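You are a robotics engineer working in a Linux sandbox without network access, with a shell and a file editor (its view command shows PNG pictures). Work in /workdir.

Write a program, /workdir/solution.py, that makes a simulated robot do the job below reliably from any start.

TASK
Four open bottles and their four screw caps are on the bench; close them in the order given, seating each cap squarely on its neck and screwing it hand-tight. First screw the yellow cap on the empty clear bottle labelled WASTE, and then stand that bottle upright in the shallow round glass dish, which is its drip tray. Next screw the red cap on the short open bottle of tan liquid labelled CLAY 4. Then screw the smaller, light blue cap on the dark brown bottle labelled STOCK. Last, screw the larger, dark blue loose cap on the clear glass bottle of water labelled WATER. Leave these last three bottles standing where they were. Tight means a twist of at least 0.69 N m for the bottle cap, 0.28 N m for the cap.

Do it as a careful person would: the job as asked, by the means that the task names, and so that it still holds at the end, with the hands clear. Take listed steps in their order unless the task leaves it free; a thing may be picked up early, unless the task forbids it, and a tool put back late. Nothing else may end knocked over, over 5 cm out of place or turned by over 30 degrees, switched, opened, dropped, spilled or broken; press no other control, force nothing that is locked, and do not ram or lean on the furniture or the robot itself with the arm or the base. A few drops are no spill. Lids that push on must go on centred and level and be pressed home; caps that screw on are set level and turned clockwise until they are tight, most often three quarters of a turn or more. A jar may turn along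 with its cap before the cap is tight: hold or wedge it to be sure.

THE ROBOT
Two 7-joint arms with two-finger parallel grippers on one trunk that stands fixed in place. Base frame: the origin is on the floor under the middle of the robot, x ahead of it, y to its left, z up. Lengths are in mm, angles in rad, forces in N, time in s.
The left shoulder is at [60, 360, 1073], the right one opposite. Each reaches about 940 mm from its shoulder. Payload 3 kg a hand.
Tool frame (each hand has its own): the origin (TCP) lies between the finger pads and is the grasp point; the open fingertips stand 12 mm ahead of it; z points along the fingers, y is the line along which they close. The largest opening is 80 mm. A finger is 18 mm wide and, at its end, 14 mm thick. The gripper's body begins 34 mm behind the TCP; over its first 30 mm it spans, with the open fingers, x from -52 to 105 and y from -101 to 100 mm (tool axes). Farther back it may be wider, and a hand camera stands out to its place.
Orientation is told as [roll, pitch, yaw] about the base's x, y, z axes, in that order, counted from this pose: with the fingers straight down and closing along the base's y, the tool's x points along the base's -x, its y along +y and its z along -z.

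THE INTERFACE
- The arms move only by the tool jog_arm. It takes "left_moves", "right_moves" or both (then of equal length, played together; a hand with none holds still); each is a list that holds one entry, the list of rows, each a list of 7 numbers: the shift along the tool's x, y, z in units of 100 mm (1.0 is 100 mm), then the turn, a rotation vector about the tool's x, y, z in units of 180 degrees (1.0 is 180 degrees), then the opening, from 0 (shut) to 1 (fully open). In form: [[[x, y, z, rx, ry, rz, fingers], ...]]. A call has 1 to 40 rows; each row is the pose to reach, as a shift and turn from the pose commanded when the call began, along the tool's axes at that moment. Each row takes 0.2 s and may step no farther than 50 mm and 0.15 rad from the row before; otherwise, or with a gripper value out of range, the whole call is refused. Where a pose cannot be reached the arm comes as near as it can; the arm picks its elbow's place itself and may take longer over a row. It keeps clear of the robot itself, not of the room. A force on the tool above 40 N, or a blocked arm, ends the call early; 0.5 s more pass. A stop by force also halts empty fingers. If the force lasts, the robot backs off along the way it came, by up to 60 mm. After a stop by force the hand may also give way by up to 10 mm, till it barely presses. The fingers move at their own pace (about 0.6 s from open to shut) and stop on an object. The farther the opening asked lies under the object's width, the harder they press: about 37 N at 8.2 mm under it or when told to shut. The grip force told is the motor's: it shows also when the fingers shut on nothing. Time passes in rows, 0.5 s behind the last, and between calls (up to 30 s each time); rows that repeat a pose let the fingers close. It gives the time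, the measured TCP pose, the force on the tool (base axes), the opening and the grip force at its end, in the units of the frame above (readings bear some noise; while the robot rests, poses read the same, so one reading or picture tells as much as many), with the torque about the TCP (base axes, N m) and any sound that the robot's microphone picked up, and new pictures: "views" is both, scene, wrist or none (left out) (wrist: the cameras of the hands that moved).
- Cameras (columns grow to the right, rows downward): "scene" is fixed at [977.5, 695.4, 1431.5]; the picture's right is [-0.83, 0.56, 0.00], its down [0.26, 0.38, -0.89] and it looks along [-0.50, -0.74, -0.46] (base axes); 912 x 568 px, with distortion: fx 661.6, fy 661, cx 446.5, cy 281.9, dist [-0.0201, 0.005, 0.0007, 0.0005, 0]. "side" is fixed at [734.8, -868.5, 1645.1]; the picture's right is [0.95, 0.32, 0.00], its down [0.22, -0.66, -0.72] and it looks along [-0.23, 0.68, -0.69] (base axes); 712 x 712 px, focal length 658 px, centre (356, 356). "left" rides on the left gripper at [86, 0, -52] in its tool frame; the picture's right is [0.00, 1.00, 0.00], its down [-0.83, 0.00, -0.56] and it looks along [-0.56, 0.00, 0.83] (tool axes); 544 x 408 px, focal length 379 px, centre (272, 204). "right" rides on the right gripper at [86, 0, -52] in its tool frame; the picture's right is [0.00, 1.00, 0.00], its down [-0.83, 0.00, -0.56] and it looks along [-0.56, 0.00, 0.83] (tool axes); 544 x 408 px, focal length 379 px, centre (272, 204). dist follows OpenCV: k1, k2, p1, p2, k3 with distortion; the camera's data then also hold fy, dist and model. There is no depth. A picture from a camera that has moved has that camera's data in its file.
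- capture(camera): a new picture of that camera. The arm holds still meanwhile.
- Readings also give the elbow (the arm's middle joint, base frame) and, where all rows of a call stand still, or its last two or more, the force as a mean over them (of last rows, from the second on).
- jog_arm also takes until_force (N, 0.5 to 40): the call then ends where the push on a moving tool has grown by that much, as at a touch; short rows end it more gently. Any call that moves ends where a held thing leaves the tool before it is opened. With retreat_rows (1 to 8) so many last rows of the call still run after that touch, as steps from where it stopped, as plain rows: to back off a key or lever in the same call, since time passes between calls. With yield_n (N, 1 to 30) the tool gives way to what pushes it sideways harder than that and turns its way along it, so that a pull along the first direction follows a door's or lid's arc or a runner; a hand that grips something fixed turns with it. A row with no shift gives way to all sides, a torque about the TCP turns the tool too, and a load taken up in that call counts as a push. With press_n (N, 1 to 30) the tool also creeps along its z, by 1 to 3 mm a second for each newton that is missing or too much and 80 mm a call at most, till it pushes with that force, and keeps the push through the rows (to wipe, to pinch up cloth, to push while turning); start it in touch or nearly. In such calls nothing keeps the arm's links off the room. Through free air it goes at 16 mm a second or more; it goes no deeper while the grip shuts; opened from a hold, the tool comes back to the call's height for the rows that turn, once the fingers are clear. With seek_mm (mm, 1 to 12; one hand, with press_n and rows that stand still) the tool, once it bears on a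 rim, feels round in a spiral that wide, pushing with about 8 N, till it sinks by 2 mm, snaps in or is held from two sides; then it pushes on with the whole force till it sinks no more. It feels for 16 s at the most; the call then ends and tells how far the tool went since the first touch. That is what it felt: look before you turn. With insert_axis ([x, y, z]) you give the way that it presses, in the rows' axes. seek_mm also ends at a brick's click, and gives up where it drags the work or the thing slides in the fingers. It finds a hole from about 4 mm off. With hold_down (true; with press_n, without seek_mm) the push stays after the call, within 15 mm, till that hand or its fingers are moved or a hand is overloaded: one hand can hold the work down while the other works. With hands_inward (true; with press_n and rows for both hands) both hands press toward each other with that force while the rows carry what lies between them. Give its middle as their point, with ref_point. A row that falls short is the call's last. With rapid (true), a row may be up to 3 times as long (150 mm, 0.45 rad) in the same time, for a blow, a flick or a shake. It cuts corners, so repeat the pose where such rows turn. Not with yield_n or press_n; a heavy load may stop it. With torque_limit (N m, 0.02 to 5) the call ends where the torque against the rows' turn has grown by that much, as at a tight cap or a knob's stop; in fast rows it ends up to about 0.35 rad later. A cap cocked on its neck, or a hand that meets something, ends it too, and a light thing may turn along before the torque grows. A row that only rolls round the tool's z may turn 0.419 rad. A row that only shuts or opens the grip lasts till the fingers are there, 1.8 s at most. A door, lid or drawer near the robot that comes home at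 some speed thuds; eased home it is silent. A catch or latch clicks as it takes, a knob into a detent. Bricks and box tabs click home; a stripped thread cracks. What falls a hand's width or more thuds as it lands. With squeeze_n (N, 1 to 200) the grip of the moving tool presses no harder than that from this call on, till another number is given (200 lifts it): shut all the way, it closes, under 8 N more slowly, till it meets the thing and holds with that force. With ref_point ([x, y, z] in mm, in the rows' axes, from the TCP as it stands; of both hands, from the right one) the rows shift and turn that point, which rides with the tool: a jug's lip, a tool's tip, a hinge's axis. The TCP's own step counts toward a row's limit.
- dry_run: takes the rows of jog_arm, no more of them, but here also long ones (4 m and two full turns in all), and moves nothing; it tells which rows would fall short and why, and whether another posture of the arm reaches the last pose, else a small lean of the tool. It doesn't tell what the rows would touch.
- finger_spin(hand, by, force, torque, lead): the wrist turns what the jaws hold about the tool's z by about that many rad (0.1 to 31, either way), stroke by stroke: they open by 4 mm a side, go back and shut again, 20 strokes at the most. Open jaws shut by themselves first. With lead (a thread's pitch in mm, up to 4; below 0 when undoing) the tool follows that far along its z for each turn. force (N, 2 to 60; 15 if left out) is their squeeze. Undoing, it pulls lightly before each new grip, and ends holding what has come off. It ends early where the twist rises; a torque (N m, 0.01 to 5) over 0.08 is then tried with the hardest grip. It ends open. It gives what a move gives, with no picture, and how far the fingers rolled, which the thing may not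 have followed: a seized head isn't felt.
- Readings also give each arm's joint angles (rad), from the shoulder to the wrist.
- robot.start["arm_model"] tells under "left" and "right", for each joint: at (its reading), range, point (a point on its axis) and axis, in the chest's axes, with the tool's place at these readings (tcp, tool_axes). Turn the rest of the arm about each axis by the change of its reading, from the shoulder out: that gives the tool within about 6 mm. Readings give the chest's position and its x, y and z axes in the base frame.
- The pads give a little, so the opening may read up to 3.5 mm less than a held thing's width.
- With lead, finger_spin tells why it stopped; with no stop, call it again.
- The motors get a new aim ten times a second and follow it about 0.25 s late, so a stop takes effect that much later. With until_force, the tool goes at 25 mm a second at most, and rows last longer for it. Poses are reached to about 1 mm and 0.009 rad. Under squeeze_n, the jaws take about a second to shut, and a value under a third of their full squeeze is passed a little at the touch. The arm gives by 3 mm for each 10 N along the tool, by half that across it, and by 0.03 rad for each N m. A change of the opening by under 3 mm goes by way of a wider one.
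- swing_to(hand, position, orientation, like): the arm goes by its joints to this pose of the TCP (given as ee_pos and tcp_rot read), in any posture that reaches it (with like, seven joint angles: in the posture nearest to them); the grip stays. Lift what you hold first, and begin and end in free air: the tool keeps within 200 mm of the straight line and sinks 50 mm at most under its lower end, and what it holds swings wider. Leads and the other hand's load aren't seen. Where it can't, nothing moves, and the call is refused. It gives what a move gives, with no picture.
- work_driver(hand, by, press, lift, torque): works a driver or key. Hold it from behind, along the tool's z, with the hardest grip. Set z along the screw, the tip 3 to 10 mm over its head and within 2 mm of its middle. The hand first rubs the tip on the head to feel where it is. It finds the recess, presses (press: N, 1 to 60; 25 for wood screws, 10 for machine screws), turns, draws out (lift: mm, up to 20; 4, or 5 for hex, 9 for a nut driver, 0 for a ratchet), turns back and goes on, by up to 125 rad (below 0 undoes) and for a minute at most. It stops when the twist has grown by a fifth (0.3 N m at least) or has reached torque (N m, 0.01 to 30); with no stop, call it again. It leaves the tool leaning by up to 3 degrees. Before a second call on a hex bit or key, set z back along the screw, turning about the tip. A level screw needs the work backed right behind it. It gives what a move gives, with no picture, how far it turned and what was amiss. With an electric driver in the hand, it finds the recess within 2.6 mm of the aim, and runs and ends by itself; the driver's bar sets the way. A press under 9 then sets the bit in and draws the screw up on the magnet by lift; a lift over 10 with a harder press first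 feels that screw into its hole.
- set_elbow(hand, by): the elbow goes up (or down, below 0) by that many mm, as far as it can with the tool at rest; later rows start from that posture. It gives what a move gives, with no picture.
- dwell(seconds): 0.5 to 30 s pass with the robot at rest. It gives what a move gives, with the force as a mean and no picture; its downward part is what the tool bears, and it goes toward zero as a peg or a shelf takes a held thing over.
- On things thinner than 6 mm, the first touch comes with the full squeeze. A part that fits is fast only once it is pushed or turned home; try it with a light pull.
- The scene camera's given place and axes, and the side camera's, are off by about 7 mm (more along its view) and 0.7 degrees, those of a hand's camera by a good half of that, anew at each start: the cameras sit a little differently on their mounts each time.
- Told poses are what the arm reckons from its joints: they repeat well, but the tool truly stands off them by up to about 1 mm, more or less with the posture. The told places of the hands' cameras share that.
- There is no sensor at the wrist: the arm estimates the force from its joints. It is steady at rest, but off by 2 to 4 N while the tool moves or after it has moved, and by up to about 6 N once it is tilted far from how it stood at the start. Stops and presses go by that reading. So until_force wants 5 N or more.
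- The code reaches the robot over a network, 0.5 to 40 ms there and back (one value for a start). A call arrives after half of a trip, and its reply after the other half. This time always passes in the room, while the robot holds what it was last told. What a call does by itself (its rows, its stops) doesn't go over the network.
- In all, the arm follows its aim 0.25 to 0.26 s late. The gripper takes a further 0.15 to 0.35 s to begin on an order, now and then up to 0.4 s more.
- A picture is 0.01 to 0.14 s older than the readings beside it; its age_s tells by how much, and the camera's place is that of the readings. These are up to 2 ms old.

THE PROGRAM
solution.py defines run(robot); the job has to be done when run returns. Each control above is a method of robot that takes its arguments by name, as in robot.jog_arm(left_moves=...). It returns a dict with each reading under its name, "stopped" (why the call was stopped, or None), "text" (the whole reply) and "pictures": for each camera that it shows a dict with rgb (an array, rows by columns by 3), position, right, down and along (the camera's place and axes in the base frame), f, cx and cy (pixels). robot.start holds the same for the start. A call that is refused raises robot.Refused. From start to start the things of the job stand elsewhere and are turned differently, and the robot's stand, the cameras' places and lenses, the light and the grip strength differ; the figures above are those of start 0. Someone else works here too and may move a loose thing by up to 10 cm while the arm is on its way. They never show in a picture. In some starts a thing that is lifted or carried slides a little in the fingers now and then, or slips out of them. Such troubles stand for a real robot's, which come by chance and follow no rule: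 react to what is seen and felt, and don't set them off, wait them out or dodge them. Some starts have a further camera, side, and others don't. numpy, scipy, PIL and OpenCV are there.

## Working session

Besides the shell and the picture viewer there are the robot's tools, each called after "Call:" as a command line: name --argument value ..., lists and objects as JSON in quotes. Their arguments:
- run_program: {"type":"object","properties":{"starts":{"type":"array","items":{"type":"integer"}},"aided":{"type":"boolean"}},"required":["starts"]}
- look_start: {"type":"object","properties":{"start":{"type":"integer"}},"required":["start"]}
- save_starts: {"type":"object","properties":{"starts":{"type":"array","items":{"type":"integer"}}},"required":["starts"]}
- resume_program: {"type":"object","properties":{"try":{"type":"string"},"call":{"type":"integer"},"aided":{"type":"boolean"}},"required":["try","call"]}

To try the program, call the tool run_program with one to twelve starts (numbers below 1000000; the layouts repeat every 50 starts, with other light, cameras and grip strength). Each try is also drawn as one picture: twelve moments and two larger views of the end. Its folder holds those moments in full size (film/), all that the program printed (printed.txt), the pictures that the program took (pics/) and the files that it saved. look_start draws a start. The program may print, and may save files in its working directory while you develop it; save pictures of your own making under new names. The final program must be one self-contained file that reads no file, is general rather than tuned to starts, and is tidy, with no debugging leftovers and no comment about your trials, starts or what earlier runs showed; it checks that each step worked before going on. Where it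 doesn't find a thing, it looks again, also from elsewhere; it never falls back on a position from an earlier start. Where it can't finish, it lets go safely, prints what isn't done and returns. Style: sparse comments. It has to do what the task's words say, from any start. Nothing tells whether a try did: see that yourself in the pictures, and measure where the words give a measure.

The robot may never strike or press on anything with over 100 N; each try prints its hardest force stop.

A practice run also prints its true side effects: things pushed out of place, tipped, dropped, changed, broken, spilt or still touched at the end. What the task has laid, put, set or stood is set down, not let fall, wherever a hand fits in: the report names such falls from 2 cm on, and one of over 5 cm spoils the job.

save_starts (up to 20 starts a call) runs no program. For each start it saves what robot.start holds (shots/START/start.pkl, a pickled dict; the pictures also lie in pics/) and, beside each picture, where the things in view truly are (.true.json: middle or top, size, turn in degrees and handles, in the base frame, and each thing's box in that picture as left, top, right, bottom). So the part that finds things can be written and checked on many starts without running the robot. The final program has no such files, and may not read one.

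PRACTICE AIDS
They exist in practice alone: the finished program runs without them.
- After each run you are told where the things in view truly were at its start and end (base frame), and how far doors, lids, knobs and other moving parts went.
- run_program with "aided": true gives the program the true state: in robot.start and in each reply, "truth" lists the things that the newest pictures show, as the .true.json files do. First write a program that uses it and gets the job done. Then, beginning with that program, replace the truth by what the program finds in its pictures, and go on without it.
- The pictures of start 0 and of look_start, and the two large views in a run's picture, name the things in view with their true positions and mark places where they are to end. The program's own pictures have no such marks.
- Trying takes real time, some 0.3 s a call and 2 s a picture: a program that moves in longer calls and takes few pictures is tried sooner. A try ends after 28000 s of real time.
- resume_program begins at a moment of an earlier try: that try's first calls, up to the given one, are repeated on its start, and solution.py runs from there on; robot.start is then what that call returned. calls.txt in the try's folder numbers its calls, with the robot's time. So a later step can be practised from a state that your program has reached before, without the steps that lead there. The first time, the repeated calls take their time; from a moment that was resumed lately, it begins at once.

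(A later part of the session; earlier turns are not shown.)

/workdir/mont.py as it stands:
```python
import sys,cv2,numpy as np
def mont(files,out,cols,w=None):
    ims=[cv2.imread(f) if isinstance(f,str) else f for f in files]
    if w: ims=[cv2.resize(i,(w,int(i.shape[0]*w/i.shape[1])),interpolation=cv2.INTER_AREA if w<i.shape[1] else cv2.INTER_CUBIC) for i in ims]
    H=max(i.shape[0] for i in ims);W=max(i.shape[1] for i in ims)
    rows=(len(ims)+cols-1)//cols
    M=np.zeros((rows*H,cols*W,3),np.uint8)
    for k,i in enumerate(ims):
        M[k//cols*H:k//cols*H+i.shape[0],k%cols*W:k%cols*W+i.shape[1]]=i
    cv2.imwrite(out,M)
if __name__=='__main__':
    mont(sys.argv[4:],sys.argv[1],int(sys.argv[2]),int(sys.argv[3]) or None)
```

View /workdir/v/a.png

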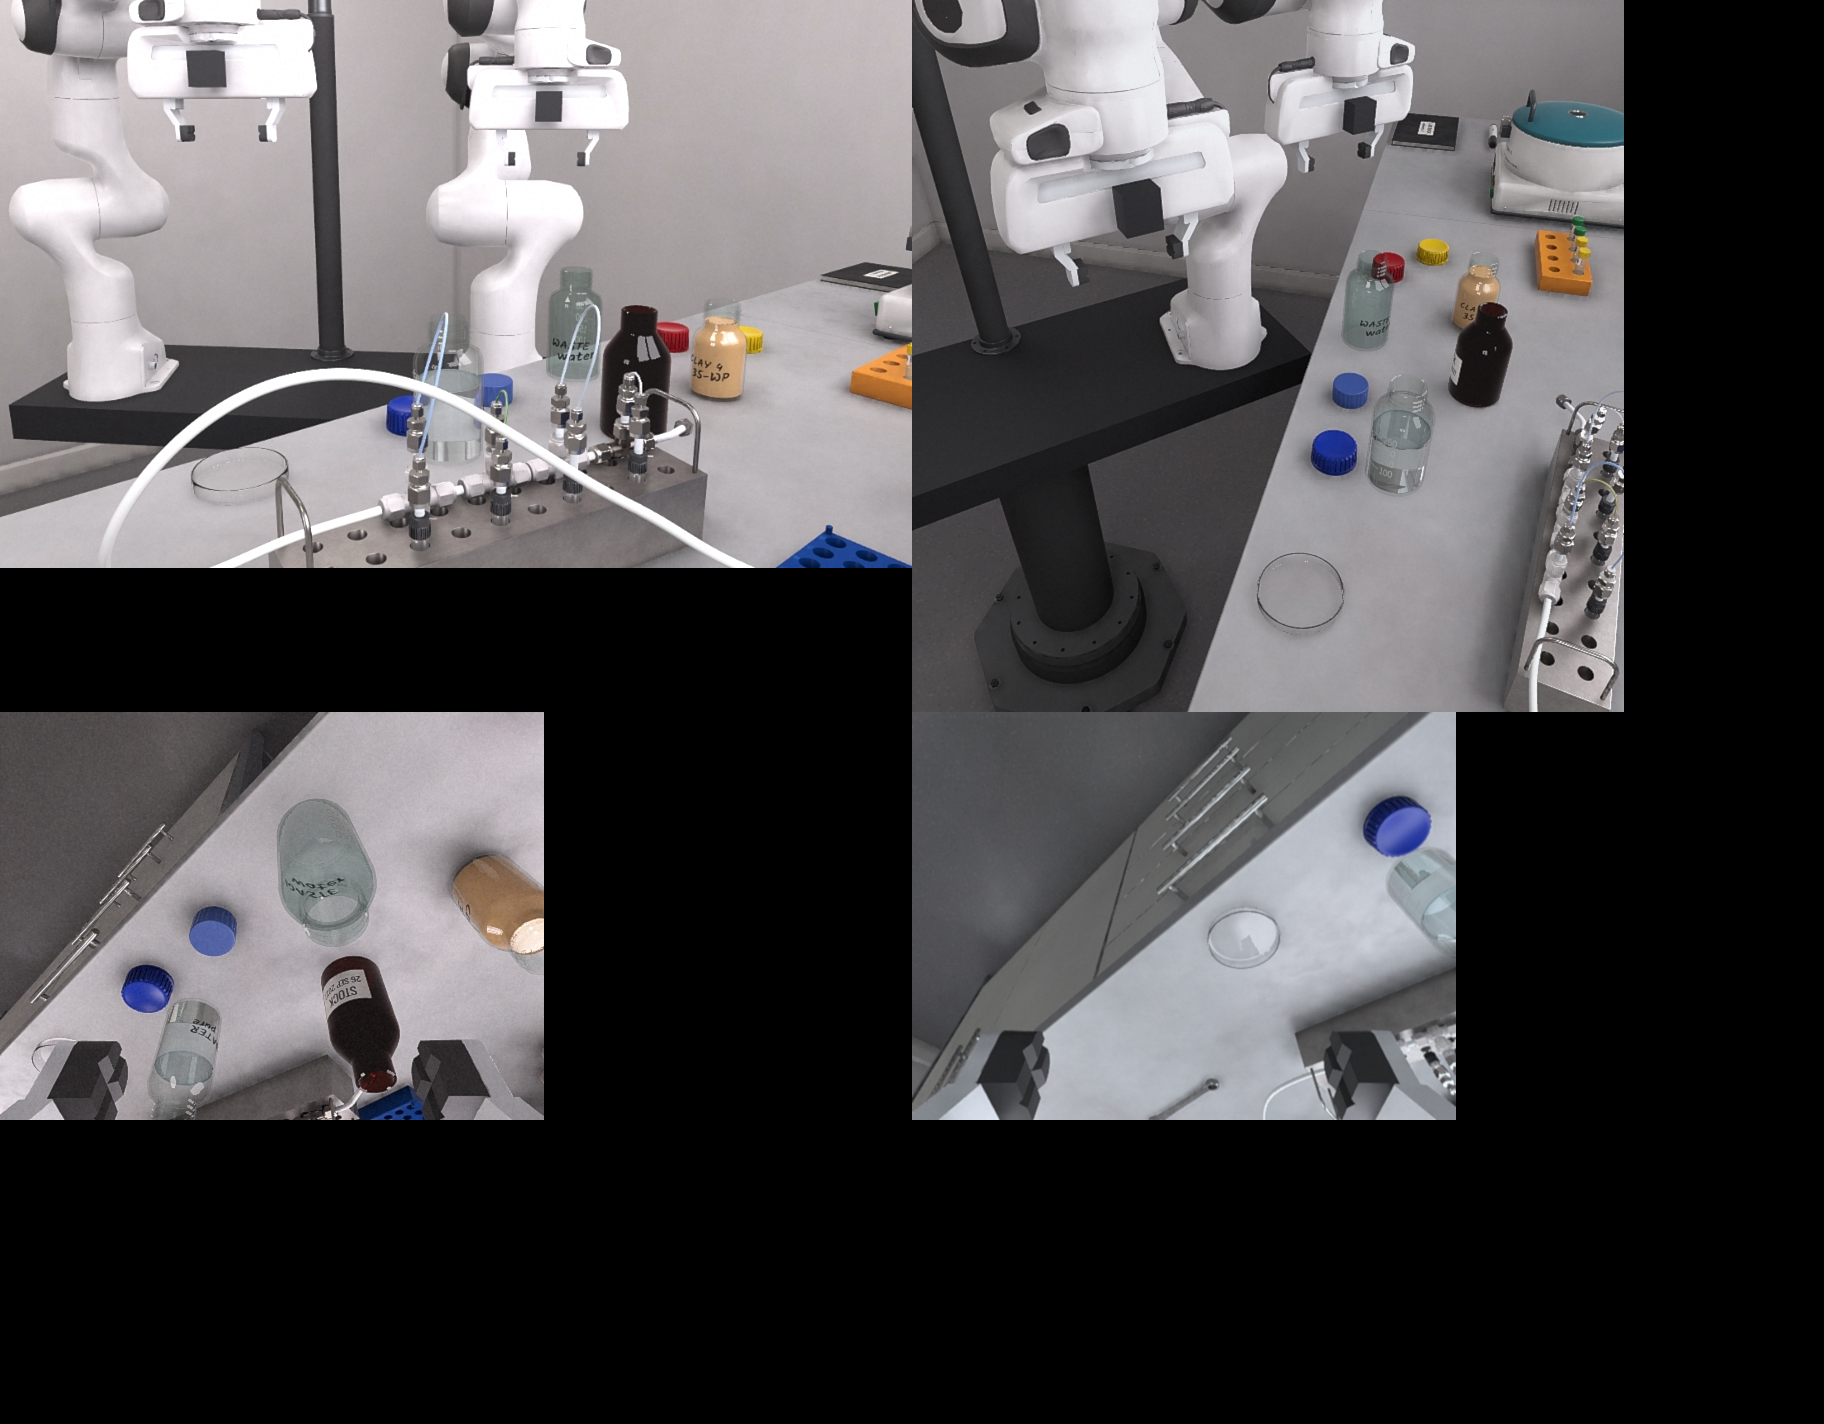

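View /workdir/v/b.png

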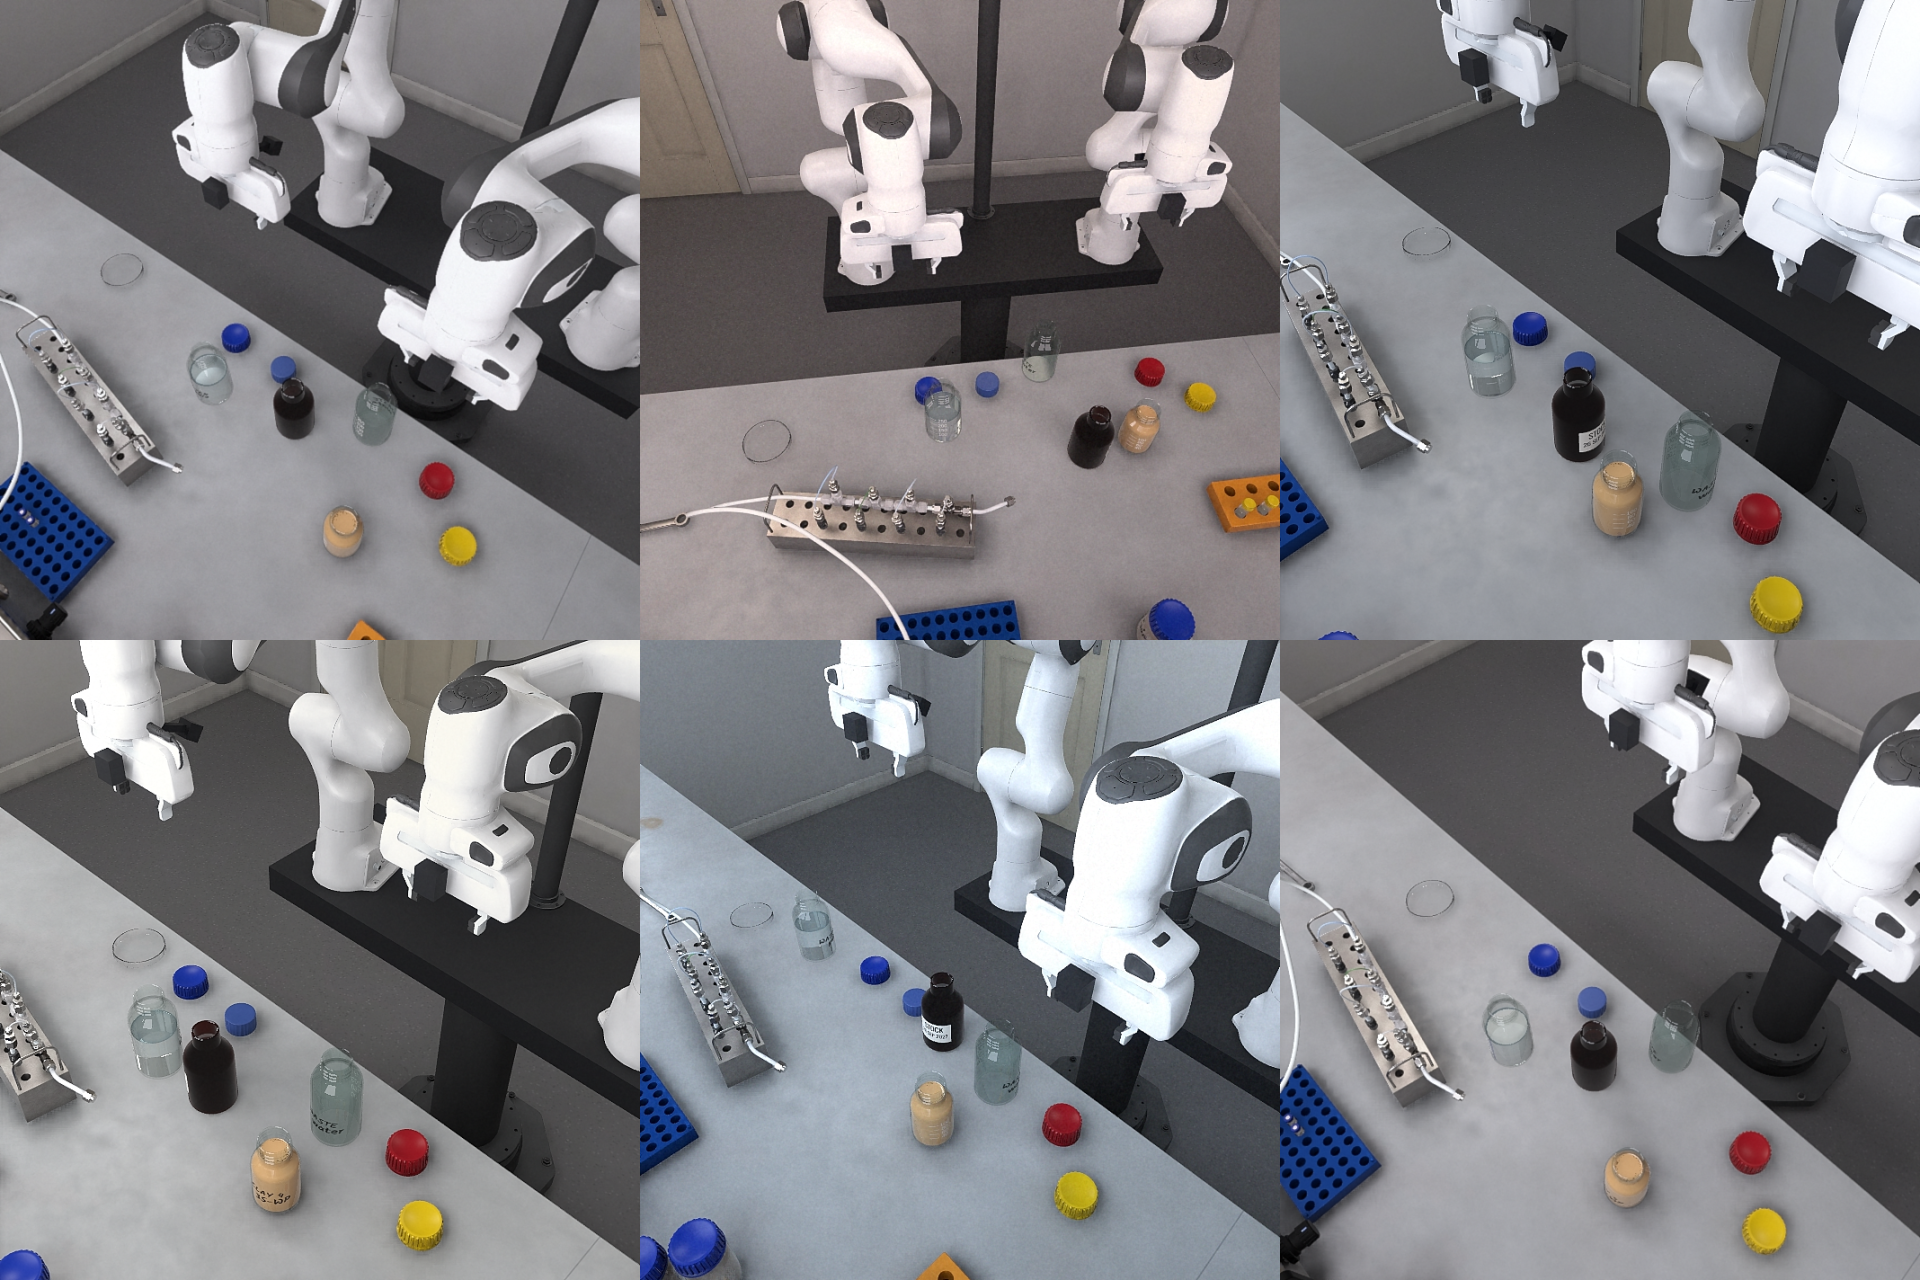

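```bash
cd /workdir; mkdir -p dev; cat > dev/base0.py <<'E'
import math, pickle
import numpy as np
import cv2
from scipy.spatial.transform import Rotation as Rot

R0 = np.diag([-1.0, 1.0, -1.0])
def rpy_to_R(r): return Rot.from_euler('xyz', r).as_matrix() @ R0
def down(yaw): return rpy_to_R([0, 0, yaw])

class Arm:
    def __init__(s, robot, name, st):
        s.robot, s.name, s.st = robot, name, st
        s.open = min(1.0, s.st['r'][name + '_gripper_width'] / 80) if s.st['r'][name + '_grip_force']<3 else 0
        s.sync()
    def get(s, k): return np.array(s.st['r'][s.name + '_' + k])
    def sync(s):
        s.p = s.get('ee_pos'); s.R = rpy_to_R(s.get('tcp_rot'))
    def log(s, tag):
        r = s.st['r']
        print(f"[{tag}] t={r['time_s']} {s.name} p={s.get('ee_pos')} rot={s.get('tcp_rot')} F={s.get('ft_force')} M={s.get('moment')} w={s.get('gripper_width')} g={s.get('grip_force')} q7={s.get('joint angles')[6]} stop={r['stopped']}")
        ex = [l for l in r['text'].split('\n') if not l.startswith(('left_', 'right_', 'chest', 'time_s'))]
        if ex: print('     ', ex)
    def jog(s, rows, **kw):
        r = s.robot.jog_arm(**{s.name + '_moves': [[[float(x) for x in w] for w in rows]]}, **kw)
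        s.st['r'] = r
        return r
    def move(s, p=None, R=None, op=None, step=40, astep=0.14, hold=0, turn=None, **kw):
        p = s.p if p is None else np.array(p, float); R = s.R if R is None else R
        if op is not None: s.open = op
        d = s.R.T @ (p - s.p); w = Rot.from_matrix(s.R.T @ R).as_rotvec()
        if turn is not None:
            w = np.array([0, 0, turn])
        n = max(1, math.ceil(np.linalg.norm(d) / step), math.ceil(np.linalg.norm(w) / astep))
        if n + hold > 40:
            pm = (s.p + p) / 2
            Rm = s.R @ Rot.from_rotvec(w / 2).as_matrix()
            r = s.move(pm, Rm, op, step, astep, 0, None if turn is None else turn / 2, **kw)
            if r['stopped']: return r
            return s.move(p, R, op, step, astep, hold, None if turn is None else turn / 2, **kw)
        rows = [[*(d * k / n / 100), *(w * k / n / math.pi), s.open] for k in list(range(1, n + 1)) + [n] * hold]
        r = s.jog(rows, **kw)
        s.p, s.R = p, s.R @ Rot.from_rotvec(w).as_matrix()
        if r['stopped'] or 'press_n' in kw: s.sync()
        return r
    def grip(s, op, **kw):
        s.open = op
        return s.jog([[0] * 6 + [op]], **kw)

def truth(robot, cams=('side',)):
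    T = {}
    for c in cams:
        r = robot.capture(camera=c)
        tr = r['truth']
        for t in (tr['things'] if isinstance(tr, dict) else tr):
            if 'size' in t and ('bottle' in t['name'] or t['name'] in ('cap', 'petri dish')):
                T[(t['name'], tuple(t['centre']))] = t
    return list(T.values())
def show(T, near=None):
    for t in T:
        if near is None or np.hypot(t['centre'][0] - near[0], t['centre'][1] - near[1]) < 40:
            print('      T', t['name'], t['centre'], 'yaw', t['yaw'], 'tilt', t['tilt'], t['foot_top_z'])
E
cat > dev/e1.py <<'E'
def run(robot):
    st = {'r': robot.start}
    print(robot.start['truth'])
    L = Arm(robot, 'left', st)
    cap = np.array([700, 360.]); b = np.array([582, 72.])
    L.move([*cap, 1100], down(0), views='wrist'); L.log('above')
    L.move([*cap, 980], down(0), views='wrist'); L.log('above')
    L.move([*cap, 916], step=20, views='wrist'); L.log('down')
    L.grip(0, views='wrist'); L.log('grip')
    L.move([*cap, 1100], views='wrist'); L.log('lift')
    L.move([*b, 1100], views='both'); L.log('over')
    L.move(turn=-2.0, astep=0.4, views='both'); L.log('wind')
    L.move([*b, 1062], views='both'); L.log('over')
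    show(truth(robot), b)
    L.move([*b, 1020], until_force=6, step=3, views='both'); L.log('touch')
    show(truth(robot), b)
    L.move(hold=8, press_n=10); L.log('press')
    show(truth(robot), b)
    for k in range(9):
        L.move(turn=0.5, astep=0.1, press_n=10, torque_limit=0.8); L.log('turn')
        show(truth(robot), b)
    L.grip(1); L.log('open')
    L.move(turn=-4.5, astep=0.4); L.log('wind')
    L.grip(0); L.log('grip')
    for k in range(8):
        L.move(turn=0.5, astep=0.05, press_n=10 if k < 4 else 30, torque_limit=0.9); L.log('turn')
        show(truth(robot), b)
    L.grip(1); L.log('open')
    L.move([*b, 1150], views='both')
E
cat dev/base0.py dev/e1.py > solution.py
```

```text
(no output)
```

Call:
run_program --starts '[0]' --aided true

```text
start 0: the program ran to its end; ended at 64 s after 52 calls; force stops 0; side effects: none; picture: runs/003_start0/film.png
truly, at the start (base frame, mm): waste bottle middle [582.0, 72.0, 970.0], turned -176.0 degrees; petri dish middle [639.0, -504.0, 907.0], turned -153.0 degrees; sample bottle middle [680.0, 145.0, 957.0], turned -172.0 degrees; lab bottle middle [681.0, 27.0, 968.0], turned 8.0 degrees; water bottle middle [766.0, -96.0, 970.0], turned -94.0 degrees; bottle cap middle [630.0, 280.0, 915.0], turned -90.0 degrees; bottle cap middle [620.0, -180.0, 913.0], turned -90.0 degrees; bottle cap middle [700.0, 360.0, 913.0], turned -90.0 degrees; cap middle [620.0, -60.0, 913.0], turned -90.0 degrees; medium capillary tube middle [900.0, -230.0, 1072.0]; long capillary tube middle [873.0, -346.0, 1072.0]; green capillary tube middle [884.0, -293.0, 1037.0]
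truly, at the end (base frame, mm): waste bottle middle [584.0, 71.0, 970.0], turned 41.0 degrees; petri dish middle [639.0, -504.0, 907.0], turned -153.0 degrees; sample bottle middle [680.0, 145.0, 957.0], turned -172.0 degrees; lab bottle middle [681.0, 27.0, 968.0], turned 8.0 degrees; water bottle middle [766.0, -96.0, 970.0], turned -94.0 degrees; bottle cap middle [584.0, 71.0, 1030.0], turned -102.0 degrees; cap middle [620.0, -60.0, 913.0], turned -90.0 degrees; bottle cap middle [630.0, 280.0, 915.0], turned -90.0 degrees; bottle cap middle [620.0, -180.0, 913.0], turned -90.0 degrees; medium capillary tube middle [900.0, -230.0, 1072.0]; long capillary tube middle [873.0, -346.0, 1072.0]; green capillary tube middle [884.0, -293.0, 1037.0]; vial head middle [919.0, -183.0, 998.0], turned -90.0 degrees
truly, parts that move: centrifuge mains switch turns from -12 (shut) to 12 (open) degrees: -12 at the start, -12 to -12 on the way, -12 at the end
.0]
      T bottle cap [582.0, 70.0, 1030.0] yaw 70.0 tilt 0 [1017.0, 1043.0]
[turn] t=48.7 left p=[ 582.8   70.6 1028.7] rot=[0.002 0.    0.502] F=[-1.2  0.5  8.9] M=[-0.23 -0.08 -0.12] w=56.0 g=36.8 q7=0.759 stop=None
      ["left joints allow a turn about the tool's z of: [4.538, -1.571]"]
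      T waste bottle [582.0, 70.0, 970.0] yaw 170.0 tilt 0 [900.0, 1040.0]
      T bottle cap [582.0, 70.0, 1030.0] yaw 41.0 tilt 0 [1017.0, 1043.0]
[turn] t=51.3 left p=[ 582.7   71.3 1028.6] rot=[0.001 0.    0.002] F=[ 1.2 -0.2 11.4] M=[ 0.04  0.18 -0.01] w=56.0 g=36.9 q7=0.302 stop=None
      ["left joints allow a turn about the tool's z of: [4.014, -2.094]"]
      T waste bottle [582.0, 71.0, 970.0] yaw 147.0 tilt 0 [900.0, 1040.0]
      T bottle cap [582.0, 71.0, 1030.0] yaw 12.0 tilt 0 [1017.0, 1043.0]
[turn] t=53.8 left p=[ 583.7   70.5 1028.4] rot=[ 0.    -0.01  -0.492] F=[-0.3 -1.9 28. ] M=[0.14 0.19 0.1 ] w=56.0 g=37.0 q7=-0.159 stop=None
      ["left joints allow a turn about the tool's z of: [3.491, -2.618]"]
      T waste bottle [583.0, 71.0, 970.0] yaw 126.0 tilt 0 [900.0, 1040.0]
      T bottle cap [583.0, 71.0, 1030.0] yaw -16.0 tilt 0 [1017.0, 1043.0]
[turn] t=56.3 left p=[ 583.7   70.  1028.3] rot=[ 0.    -0.012 -0.991] F=[-0.2 -2.5 29.4] M=[-0.13  0.28  0.18] w=56.0 g=37.4 q7=-0.634 stop=None
      ["left joints allow a turn about the tool's z of: [2.967, -3.142]"]
      T waste bottle [583.0, 71.0, 970.0] yaw 98.0 tilt 0 [900.0, 1040.0]
      T bottle cap [583.0, 71.0, 1030.0] yaw -45.0 tilt 0 [1017.0, 1043.0]
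[turn] t=58.9 left p=[ 583.2   69.6 1028.3] rot=[ 0.002 -0.01  -1.496] F=[-1.5 -1.2 28.7] M=[-0.18  0.22  0.12] w=56.0 g=36.7 q7=-1.117 stop=None
      ["left joints allow a turn about the tool's z of: [2.618, -3.665]"]
      T waste bottle [583.0, 70.0, 970.0] yaw 69.0 tilt 0 [900.0, 1040.0]
      T bottle cap [583.0, 70.0, 1030.0] yaw -73.0 tilt 0 [1017.0, 1043.0]
[turn] t=61.4 left p=[ 583.5   70.1 1028.1] rot=[ 0.005 -0.004 -1.988] F=[-2.4  1.  28.3] M=[-0.04  0.41  0.17] w=56.0 g=36.5 q7=-1.59 stop=None
      ["left joints allow a turn about the tool's z of: [2.094, -4.189]"]
      T waste bottle [584.0, 71.0, 970.0] yaw 41.0 tilt 0 [900.0, 1040.0]
      T bottle cap [584.0, 71.0, 1030.0] yaw -102.0 tilt 0 [1017.0, 1043.0]
[open] t=63.1 left p=[ 584.    70.7 1028.2] rot=[ 0.005 -0.004 -1.99 ] F=[-0.2  0.  -0.7] M=[-0.02 -0.01 -0.11] w=80.1 g=0.0 q7=-1.59 stop=None
      ["left joints allow a turn about the tool's z of: [2.094, -4.189]"]
```

```bash
cd /workdir; ls runs runs/003_start0 runs/003_start0/pics | head -40; grep -v "joints allow" runs/003_start0/printed.txt | cut -c1-200 | head -60; grep "joints allow" runs/003_start0/printed.txt | grep -v "\]\"\]$"| cut -c1-300
```

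```text
runs:
003_start0

runs/003_start0:
calls.txt
film
film.png
pics
printed.txt
solution.py

runs/003_start0/pics:
000_left.json
000_left.png
000_right.json
000_right.png
000_scene.json
000_scene.png
000_side.json
000_side.png
001_left.json
001_left.png
002_left.json
002_left.png
003_left.json
003_left.png
004_left.json
004_left.png
006_left.json
006_left.png
007_left.json
007_left.png
007_scene.json
007_scene.png
008_left.json
008_left.png
008_scene.json
008_scene.png
009_left.json
009_left.png
[{'name': 'waste bottle', 'centre': [582.0, 72.0, 970.0], 'size': [70.0, 70.0, 140.0], 'yaw': -176.0, 'tilt': 0, 'foot_top_z': [900.0, 1040.0]}, {'name': 'petri dish', 'centre': [639.0, -504.0, 907.0]
[above] t=2.1 left p=[ 699.9  360.7 1100.3] rot=[0.    0.002 0.   ] F=[-0.4 -0.3 -0.6] M=[-0.01  0.02 -0.02] w=80.1 g=0.0 q7=-0.003 stop=None
[above] t=3.5 left p=[700.4 359.8 981. ] rot=[0. 0. 0.] F=[-0.6  0.   2.2] M=[-0.1  -0.12 -0.03] w=80.1 g=0.1 q7=-0.003 stop=None
[down] t=4.8 left p=[700.4 359.9 915.9] rot=[0.    0.002 0.   ] F=[-0.6 -0.8  0.1] M=[ 0.09 -0.05  0.  ] w=80.1 g=0.0 q7=-0.005 stop=None
[grip] t=6.4 left p=[700.5 360.  916.3] rot=[0.    0.002 0.   ] F=[-0.3 -0.7  0.4] M=[ 0.08 -0.03 -0.07] w=56.3 g=37.0 q7=-0.005 stop=None
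[lift] t=7.9 left p=[ 699.7  360.2 1100.3] rot=[0.    0.002 0.   ] F=[ 0.6  0.5 -0.1] M=[-0.21  0.11 -0.17] w=56.3 g=36.4 q7=-0.003 stop=None
[over] t=10.1 left p=[ 582.4   72.1 1099.7] rot=[0.002 0.002 0.   ] F=[-0.1 -0.4  0.8] M=[ 0.03 -0.1  -0.12] w=56.3 g=36.9 q7=0.524 stop=None
[wind] t=14.8 left p=[ 582.1   72.4 1100.1] rot=[0.    0.004 1.995] F=[ 0.4  0.7 -1.2] M=[-0.06  0.01 -0.14] w=56.3 g=36.6 q7=2.065 stop=None
[over] t=15.7 left p=[ 581.5   71.9 1062.4] rot=[0.    0.004 1.995] F=[-1.6 -1.   0.5] M=[ 0.1  -0.17 -0.04] w=56.3 g=36.9 q7=2.009 stop=None
      T waste bottle [582.0, 72.0, 970.0] yaw -176.0 tilt 0 [900.0, 1040.0]
      T bottle cap [582.0, 71.0, 1058.0] yaw 24.0 tilt 0 [1045.0, 1072.0]
[touch] t=18.6 left p=[ 582.    71.8 1037.7] rot=[0.    0.004 1.995] F=[1.1 0.  0.5] M=[-0.14 -0.01  0.03] w=56.3 g=36.8 q7=1.997 stop=stopped in row 11 (left hand): the force on the tool changed by a
      T waste bottle [582.0, 71.0, 970.0] yaw -176.0 tilt 0 [900.0, 1040.0]
      T bottle cap [582.0, 71.0, 1034.0] yaw 24.0 tilt 0 [1021.0, 1047.0]
[press] t=20.9 left p=[ 582.3   71.7 1037.6] rot=[0.    0.002 2.   ] F=[-0.5  0.6  9.5] M=[-0.19  0.24 -0.01] w=56.3 g=37.4 q7=2.002 stop=None
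      T waste bottle [583.0, 71.0, 970.0] yaw -176.0 tilt 0 [900.0, 1040.0]
      T bottle cap [583.0, 71.0, 1034.0] yaw 25.0 tilt 0 [1021.0, 1047.0]
[turn] t=22.6 left p=[ 582.8   71.8 1037.4] rot=[0.    0.    1.499] F=[-2.7  1.1  8.8] M=[-0.19 -0.06  0.16] w=56.3 g=37.3 q7=1.559 stop=None
      T waste bottle [583.0, 71.0, 970.0] yaw -176.0 tilt 0 [900.0, 1040.0]
      T bottle cap [583.0, 71.0, 1033.0] yaw -4.0 tilt 0 [1020.0, 1046.0]
[turn] t=24.1 left p=[ 582.6   71.8 1037.1] rot=[-0.004  0.     1.   ] F=[ 0.5 -0.8  9.8] M=[-0.1   0.23 -0.06] w=56.3 g=37.0 q7=1.124 stop=None
      T waste bottle [582.0, 71.0, 970.0] yaw -177.0 tilt 0 [900.0, 1040.0]
      T bottle cap [582.0, 71.0, 1033.0] yaw -33.0 tilt 0 [1020.0, 1046.0]
[turn] t=25.6 left p=[ 582.2   71.4 1036.8] rot=[0.    0.002 0.503] F=[-3.4 -1.6 10.9] M=[ 0.09 -0.02  0.  ] w=56.3 g=37.1 q7=0.693 stop=None
      T waste bottle [582.0, 71.0, 970.0] yaw -179.0 tilt 0 [900.0, 1040.0]
      T bottle cap [582.0, 71.0, 1033.0] yaw -61.0 tilt 0 [1020.0, 1046.0]
[turn] t=27.2 left p=[ 582.4   71.5 1036.4] rot=[ 0.    -0.002  0.004] F=[-0.2 -1.3  9. ] M=[0.11 0.   0.01] w=56.3 g=37.2 q7=0.255 stop=None
      T waste bottle [582.0, 71.0, 970.0] yaw 179.0 tilt 0 [900.0, 1040.0]
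      T bottle cap [582.0, 71.0, 1033.0] yaw -90.0 tilt 0 [1019.0, 1046.0]
[turn] t=28.7 left p=[ 582.1   71.1 1036. ] rot=[-0.002  0.    -0.499] F=[-1.  -1.   9.4] M=[-0.04  0.27  0.06] w=56.3 g=37.0 q7=-0.201 stop=None
      T waste bottle [582.0, 71.0, 970.0] yaw 178.0 tilt 0 [900.0, 1040.0]
      T bottle cap [582.0, 71.0, 1032.0] yaw -119.0 tilt 0 [1019.0, 1045.0]
[turn] t=30.2 left p=[ 582.1   70.9 1035.6] rot=[-0.002  0.    -0.998] F=[-3.4 -0.3  9.5] M=[0.14 0.25 0.02] w=56.3 g=36.8 q7=-0.667 stop=None
      T waste bottle [582.0, 71.0, 970.0] yaw 178.0 tilt 0 [900.0, 1040.0]
      T bottle cap [582.0, 71.0, 1032.0] yaw -147.0 tilt 0 [1019.0, 1045.0]
[turn] t=31.8 left p=[ 582.    71.1 1035.2] rot=[-1.000e-03 -2.000e-03 -1.499e+00] F=[-3.4  2.3  9.4] M=[-0.32 -0.08  0.01] w=56.3 g=37.0 q7=-1.14 stop=None
      T waste bottle [582.0, 71.0, 970.0] yaw 177.0 tilt 0 [900.0, 1040.0]
      T bottle cap [582.0, 71.0, 1032.0] yaw -176.0 tilt 0 [1019.0, 1045.0]
[turn] t=33.3 left p=[ 582.4   71.5 1034.9] rot=[ 0.     0.    -1.999] F=[-1.7  0.3 11.3] M=[ 0.31  0.36 -0.01] w=56.3 g=36.7 q7=-1.618 stop=None
      T waste bottle [583.0, 72.0, 970.0] yaw 175.0 tilt 0 [900.0, 1040.0]
      T bottle cap [583.0, 72.0, 1031.0] yaw 156.0 tilt 0 [1018.0, 1044.0]
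[turn] t=34.9 left p=[ 582.2   71.5 1034.6] rot=[ 0.     0.    -2.501] F=[-0.7  0.1 10.9] M=[0.03 0.05 0.09] w=56.3 g=36.8 q7=-2.103 stop=None
      T waste bottle [583.0, 72.0, 970.0] yaw 174.0 tilt 0 [900.0, 1040.0]
      T bottle cap [583.0, 72.0, 1031.0] yaw 127.0 tilt 0 [1018.0, 1044.0]
[open] t=36.4 left p=[ 582.2   71.4 1034.6] rot=[ 0.     0.    -2.503] F=[-0.8 -0.6  0.6] M=[-0.05 -0.08  0.01] w=80.1 g=0.0 q7=-2.103 stop=None
[wind] t=39.3 left p=[ 582.3   73.3 1029.7] rot=[-2.000e-03 -2.000e-03  2.007e+00] F=[ 1.2  1.4 -0.6] M=[-0.24  0.16 -0.12] w=80.1 g=0.1 q7=2.079 stop=None
[grip] t=41.1 left p=[ 581.6   71.8 1029.7] rot=[-0.002  0.     1.995] F=[0.3 0.5 0.1] M=[-0.04 -0.14 -0.02] w=56.0 g=37.0 q7=2.07 stop=None
[turn] t=43.6 left p=[ 582.4   71.6 1029.3] rot=[0.    0.    1.503] F=[-0.1  0.6  9.8] M=[-0.29  0.14  0.02] w=56.0 g=37.1 q7=1.639 stop=None
      T waste bottle [583.0, 70.0, 970.0] yaw 172.0 tilt 0 [900.0, 1040.0]
      T bottle cap [583.0, 70.0, 1031.0] yaw 98.0 tilt 0 [1018.0, 1044.0]
[turn] t=46.2 left p=[ 582.5   71.  1029. ] rot=[0.002 0.002 1.   ] F=[ 0.2 -1.6 10.8] M=[0.02 0.38 0.02] w=56.0 g=36.9 q7=1.199 stop=None
      T waste bottle [582.0, 70.0, 970.0] yaw 170.0 tilt 0 [900.0, 1040.0]
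      T bottle cap [582.0, 70.0, 1030.0] yaw 70.0 tilt 0 [1017.0, 1043.0]
[turn] t=48.7 left p=[ 582.8   70.6 1028.7] rot=[0.002 0.    0.502] F=[-1.2  0.5  8.9] M=[-0.23 -0.08 -0.12] w=56.0 g=36.8 q7=0.759 stop=None
      T waste bottle [582.0, 70.0, 970.0] yaw 170.0 tilt 0 [900.0, 1040.0]
      T bottle cap [582.0, 70.0, 1030.0] yaw 41.0 tilt 0 [1017.0, 1043.0]
[turn] t=51.3 left p=[ 582.7   71.3 1028.6] rot=[0.001 0.    0.002] F=[ 1.2 -0.2 11.4] M=[ 0.04  0.18 -0.01] w=56.0 g=36.9 q7=0.302 stop=None
      T waste bottle [582.0, 71.0, 970.0] yaw 147.0 tilt 0 [900.0, 1040.0]
      T bottle cap [582.0, 71.0, 1030.0] yaw 12.0 tilt 0 [1017.0, 1043.0]
[turn] t=53.8 left p=[ 583.7   70.5 1028.4] rot=[ 0.    -0.01  -0.492] F=[-0.3 -1.9 28. ] M=[0.14 0.19 0.1 ] w=56.0 g=37.0 q7=-0.159 stop=None
      ["left joints allow a turn about the tool's z of: [6.109, -0.175]", "stopped in row 11 (left hand): the force on the tool changed by as much as was asked; the commanded pose now lies on the row's line, as far along as the tool got"]
```

View /workdir/runs/003_start0/film.png

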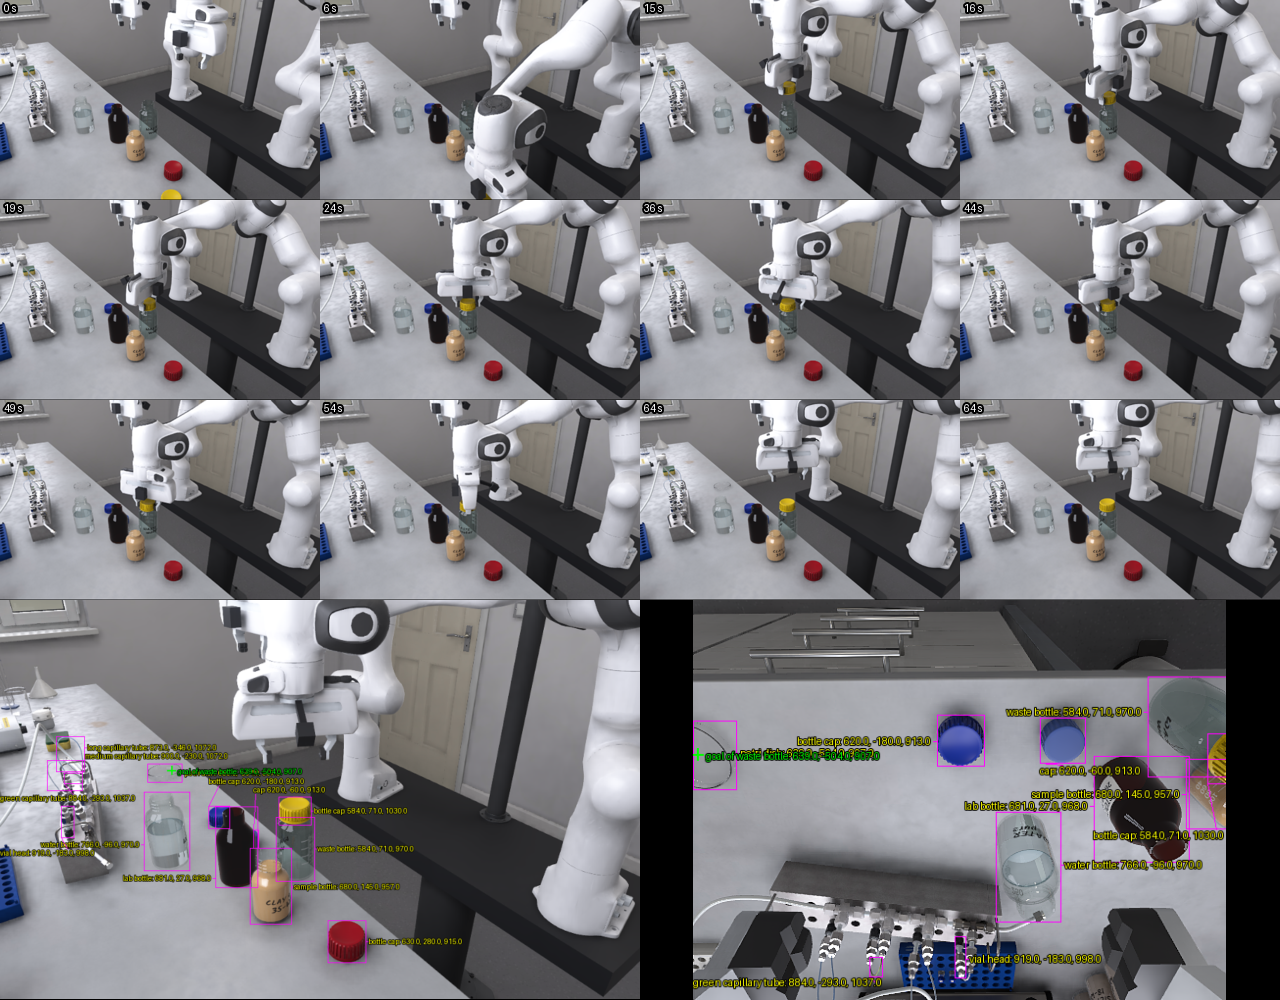

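```bash
cd /workdir; cat > dev/e2.py <<'E'
def run(robot):
    st = {'r': robot.start}
    L = Arm(robot, 'left', st); R = Arm(robot, 'right', st)
    out = []
    L.move([520, 120, 1200], down(0))
    # right camera looks horizontally toward +y
    Rr = Rot.from_euler('x', math.radians(56)).as_matrix() @ down(math.pi / 2)
    R.move([500, -200, 1300], Rr); R.log('look')
    for yaw in (0, -math.pi/4, -math.pi / 2, -math.pi*0.99):
        L.move([520, 120, 1200], down(yaw)); L.log('yaw')
        pics = {c: robot.capture(camera=c)['pictures'][c] for c in ('right', 'scene', 'side')}
        out.append(({k: v for k, v in st['r'].items() if k != 'pictures'}, pics))
    L.move([520, 120, 1200], down(-math.pi / 2), op=0.0, hold=5)
    r = robot.capture(camera='right'); print(r.keys())
    out.append(({k: v for k, v in st['r'].items() if k != 'pictures'}, r['pictures']))
    r = robot.dry_run(left_moves=[[[0, 0, 0.5, 0, 0, 0, 1], [-3, 0, 0, 0, 0, 0, 1], [0, 6, 0, 0, 0, 0, 1]]])
    print({k: v for k, v in r.items() if k != 'pictures'})
    pickle.dump((robot.start['arm_model'], out), open('hand.pkl', 'wb'))
E
cat dev/base0.py dev/e2.py > solution.py
```

```text
(no output)
```

Call:
run_program --starts '[0]' --aided true

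```text
start 0: the program ran to its end; ended at 15 s after 21 calls; force stops 0; side effects: none; picture: runs/004_start0/film.png
truly, at the start (base frame, mm): waste bottle middle [582.0, 72.0, 970.0], turned -176.0 degrees; petri dish middle [639.0, -504.0, 907.0], turned -153.0 degrees; sample bottle middle [680.0, 145.0, 957.0], turned -172.0 degrees; lab bottle middle [681.0, 27.0, 968.0], turned 8.0 degrees; water bottle middle [766.0, -96.0, 970.0], turned -94.0 degrees; bottle cap middle [630.0, 280.0, 915.0], turned -90.0 degrees; bottle cap middle [620.0, -180.0, 913.0], turned -90.0 degrees; bottle cap middle [700.0, 360.0, 913.0], turned -90.0 degrees; cap middle [620.0, -60.0, 913.0], turned -90.0 degrees; medium capillary tube middle [900.0, -230.0, 1072.0]; long capillary tube middle [873.0, -346.0, 1072.0]; green capillary tube middle [884.0, -293.0, 1037.0]
truly, at the end (base frame, mm): waste bottle middle [582.0, 72.0, 970.0], turned -176.0 degrees; petri dish middle [639.0, -504.0, 907.0], turned -153.0 degrees; sample bottle middle [680.0, 145.0, 957.0], turned -172.0 degrees; lab bottle middle [681.0, 27.0, 968.0], turned 8.0 degrees; water bottle middle [766.0, -96.0, 970.0], turned -94.0 degrees; bottle cap middle [630.0, 280.0, 915.0], turned -90.0 degrees; cap middle [620.0, -60.0, 913.0], turned -90.0 degrees; bottle cap middle [620.0, -180.0, 913.0], turned -90.0 degrees; bottle cap middle [700.0, 360.0, 913.0], turned -90.0 degrees
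 ] F=[-0.5  0.5  1. ] M=[-0.12 -0.09  0.03] w=80.1 g=0.0 q7=0.454 stop=None
      ["left joints allow a turn about the tool's z of: [4.014, -1.571]"]
[yaw] t=7.0 left p=[ 519.9  119.6 1200.1] rot=[-0.002  0.001 -0.789] F=[0.5 0.7 0. ] M=[-0.09  0.08 -0.07] w=80.1 g=0.1 q7=-0.33 stop=None
      ["left joints allow a turn about the tool's z of: [3.316, -2.443]"]
[yaw] t=8.7 left p=[ 520.1  119.9 1200.3] rot=[-0.003  0.    -1.576] F=[-1.   1.5  0.2] M=[-0.31 -0.17 -0.11] w=80.1 g=0.1 q7=-1.114 stop=None
      ["left joints allow a turn about the tool's z of: [2.443, -3.142]"]
[yaw] t=11.7 left p=[ 520.4  119.9 1199.9] rot=[ 2.00e-03  5.00e-03 -3.11e+00] F=[-0.9  0.2  0.5] M=[-0.03  0.09 -0.09] w=80.1 g=0.0 q7=-2.637 stop=None
      ["left joints allow a turn about the tool's z of: [1.047, -4.712]"]
dict_keys(['stopped', 'text', 'taken', 'truth', 'pictures'])
{'stopped': None, 'text': 'left hand would fall short: row 2, 3 (row 2: the arm would meet the other arm; short by 20.0 mm and 0.0 rad; no clear posture reaches the last pose from here)', 'left hand would fall short': 'row 2, 3 (row 2: the arm would meet the other arm; short by 20.0 mm and 0.0 rad; no clear posture reaches the last pose from here)', 'truth': [{'name': 'waste bottle', 'centre': [582.0, 72.0, 970.0], 'size': [70.0, 70.0, 140.0], 'yaw': -176.0, 'tilt': 0, 'foot_top_z': [900.0, 1040.0]}, {'name': 'petri dish', 'centre': [639.0, -504.0, 907.0], 'size': [88.0, 88.0, 14.0], 'yaw': -153.0, 'tilt': 0, 'foot_top_z': [900.0, 914.0]}, {'name': 'sample bottle', 'centre': [680.0, 145.0, 957.0], 'size': [64.0, 64.0, 114.0], 'yaw': -172.0, 'tilt': 0, 'foot_top_z': [900.0, 1014.0]}, {'name': 'lab bottle', 'centre': [681.0, 27.0, 968.0], 'size': [70.0, 70.0, 136.0], 'yaw': 8.0, 'tilt': 0, 'foot_top_z': [900.0, 1036.0]},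 {'name': 'water bottle', 'centre': [766.0, -96.0, 970.0], 'size': [70.0, 70.0, 140.0], 'yaw': -94.0, 'tilt': 0, 'foot_top_z': [900.0, 1040.0]}, {'name': 'bottle cap', 'centre': [630.0, 280.0, 915.0], 'size': [57.0, 54.0, 31.0], 'yaw': -90.0, 'tilt': 0, 'foot_top_z': [900.0, 931.0]}, {'name': 'cap', 'centre': [620.0, -60.0, 913.0], 'size': [47.0, 47.0, 26.0], 'yaw': -90.0, 'tilt': 0, 'foot_top_z': [900.0, 926.0]}, {'name': 'bottle cap', 'centre': [620.0, -180.0, 913.0], 'size': [57.0, 54.0, 26.0], 'yaw': -90.0, 'tilt': 0, 'foot_top_z': [900.0, 926.0]}, {'name': 'bottle cap', 'centre': [700.0, 360.0, 913.0], 'size': [57.0, 54.0, 26.0], 'yaw': -90.0, 'tilt': 0, 'foot_top_z': [900.0, 926.0]}]}
```

```bash
cd /workdir; ls runs/004_start0; cat > dev/handview.py <<'E'
import pickle,sys,cv2,numpy as np
sys.path.insert(0,'/workdir'); sys.path.insert(0,'/workdir/dev')
from base0 import *
from mont import mont
am,out=pickle.load(open('runs/004_start0/hand.pkl','rb'))
def proj(c,P):
    d=np.atleast_2d(P)-c['position']; z=d@c['along']
    return np.stack([c['cx']+c['f']*(d@c['right'])/z,c['cy']+c['f']*(d@c['down'])/z],-1)
ims=[]
for i in (0,2,3,4):
    r,pics=out[i]; c=pics['right']
    S=2
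    im=cv2.resize(c['rgb'][...,::-1],None,fx=S,fy=S,interpolation=cv2.INTER_CUBIC)
    im=(255*(im/255.)**0.7).astype(np.uint8)
    p=np.array(r['left_ee_pos']);R=rpy_to_R(r['left_tcp_rot'])
    ax=0 if i in(0,3) else 1
    for a in range(-120,141,20):
        for z in range(-160,21,20):
            v=np.zeros(3);v[ax]=a;v[2]=z
            u=proj(c,p+R@v)[0]*S
            cv2.circle(im,(int(u[0]),int(u[1])),3 if (a%100==0 and z%100==0) else 1,(0,0,255) if a==0 or z==0 else (0,200,0),-1)
    ims.append(im[::-1,::-1].copy()[130:])
mont(ims,'v/a.png',2)
E
python3 dev/handview.py
```

```text
calls.txt
film
film.png
hand.pkl
pics
printed.txt
solution.py
```

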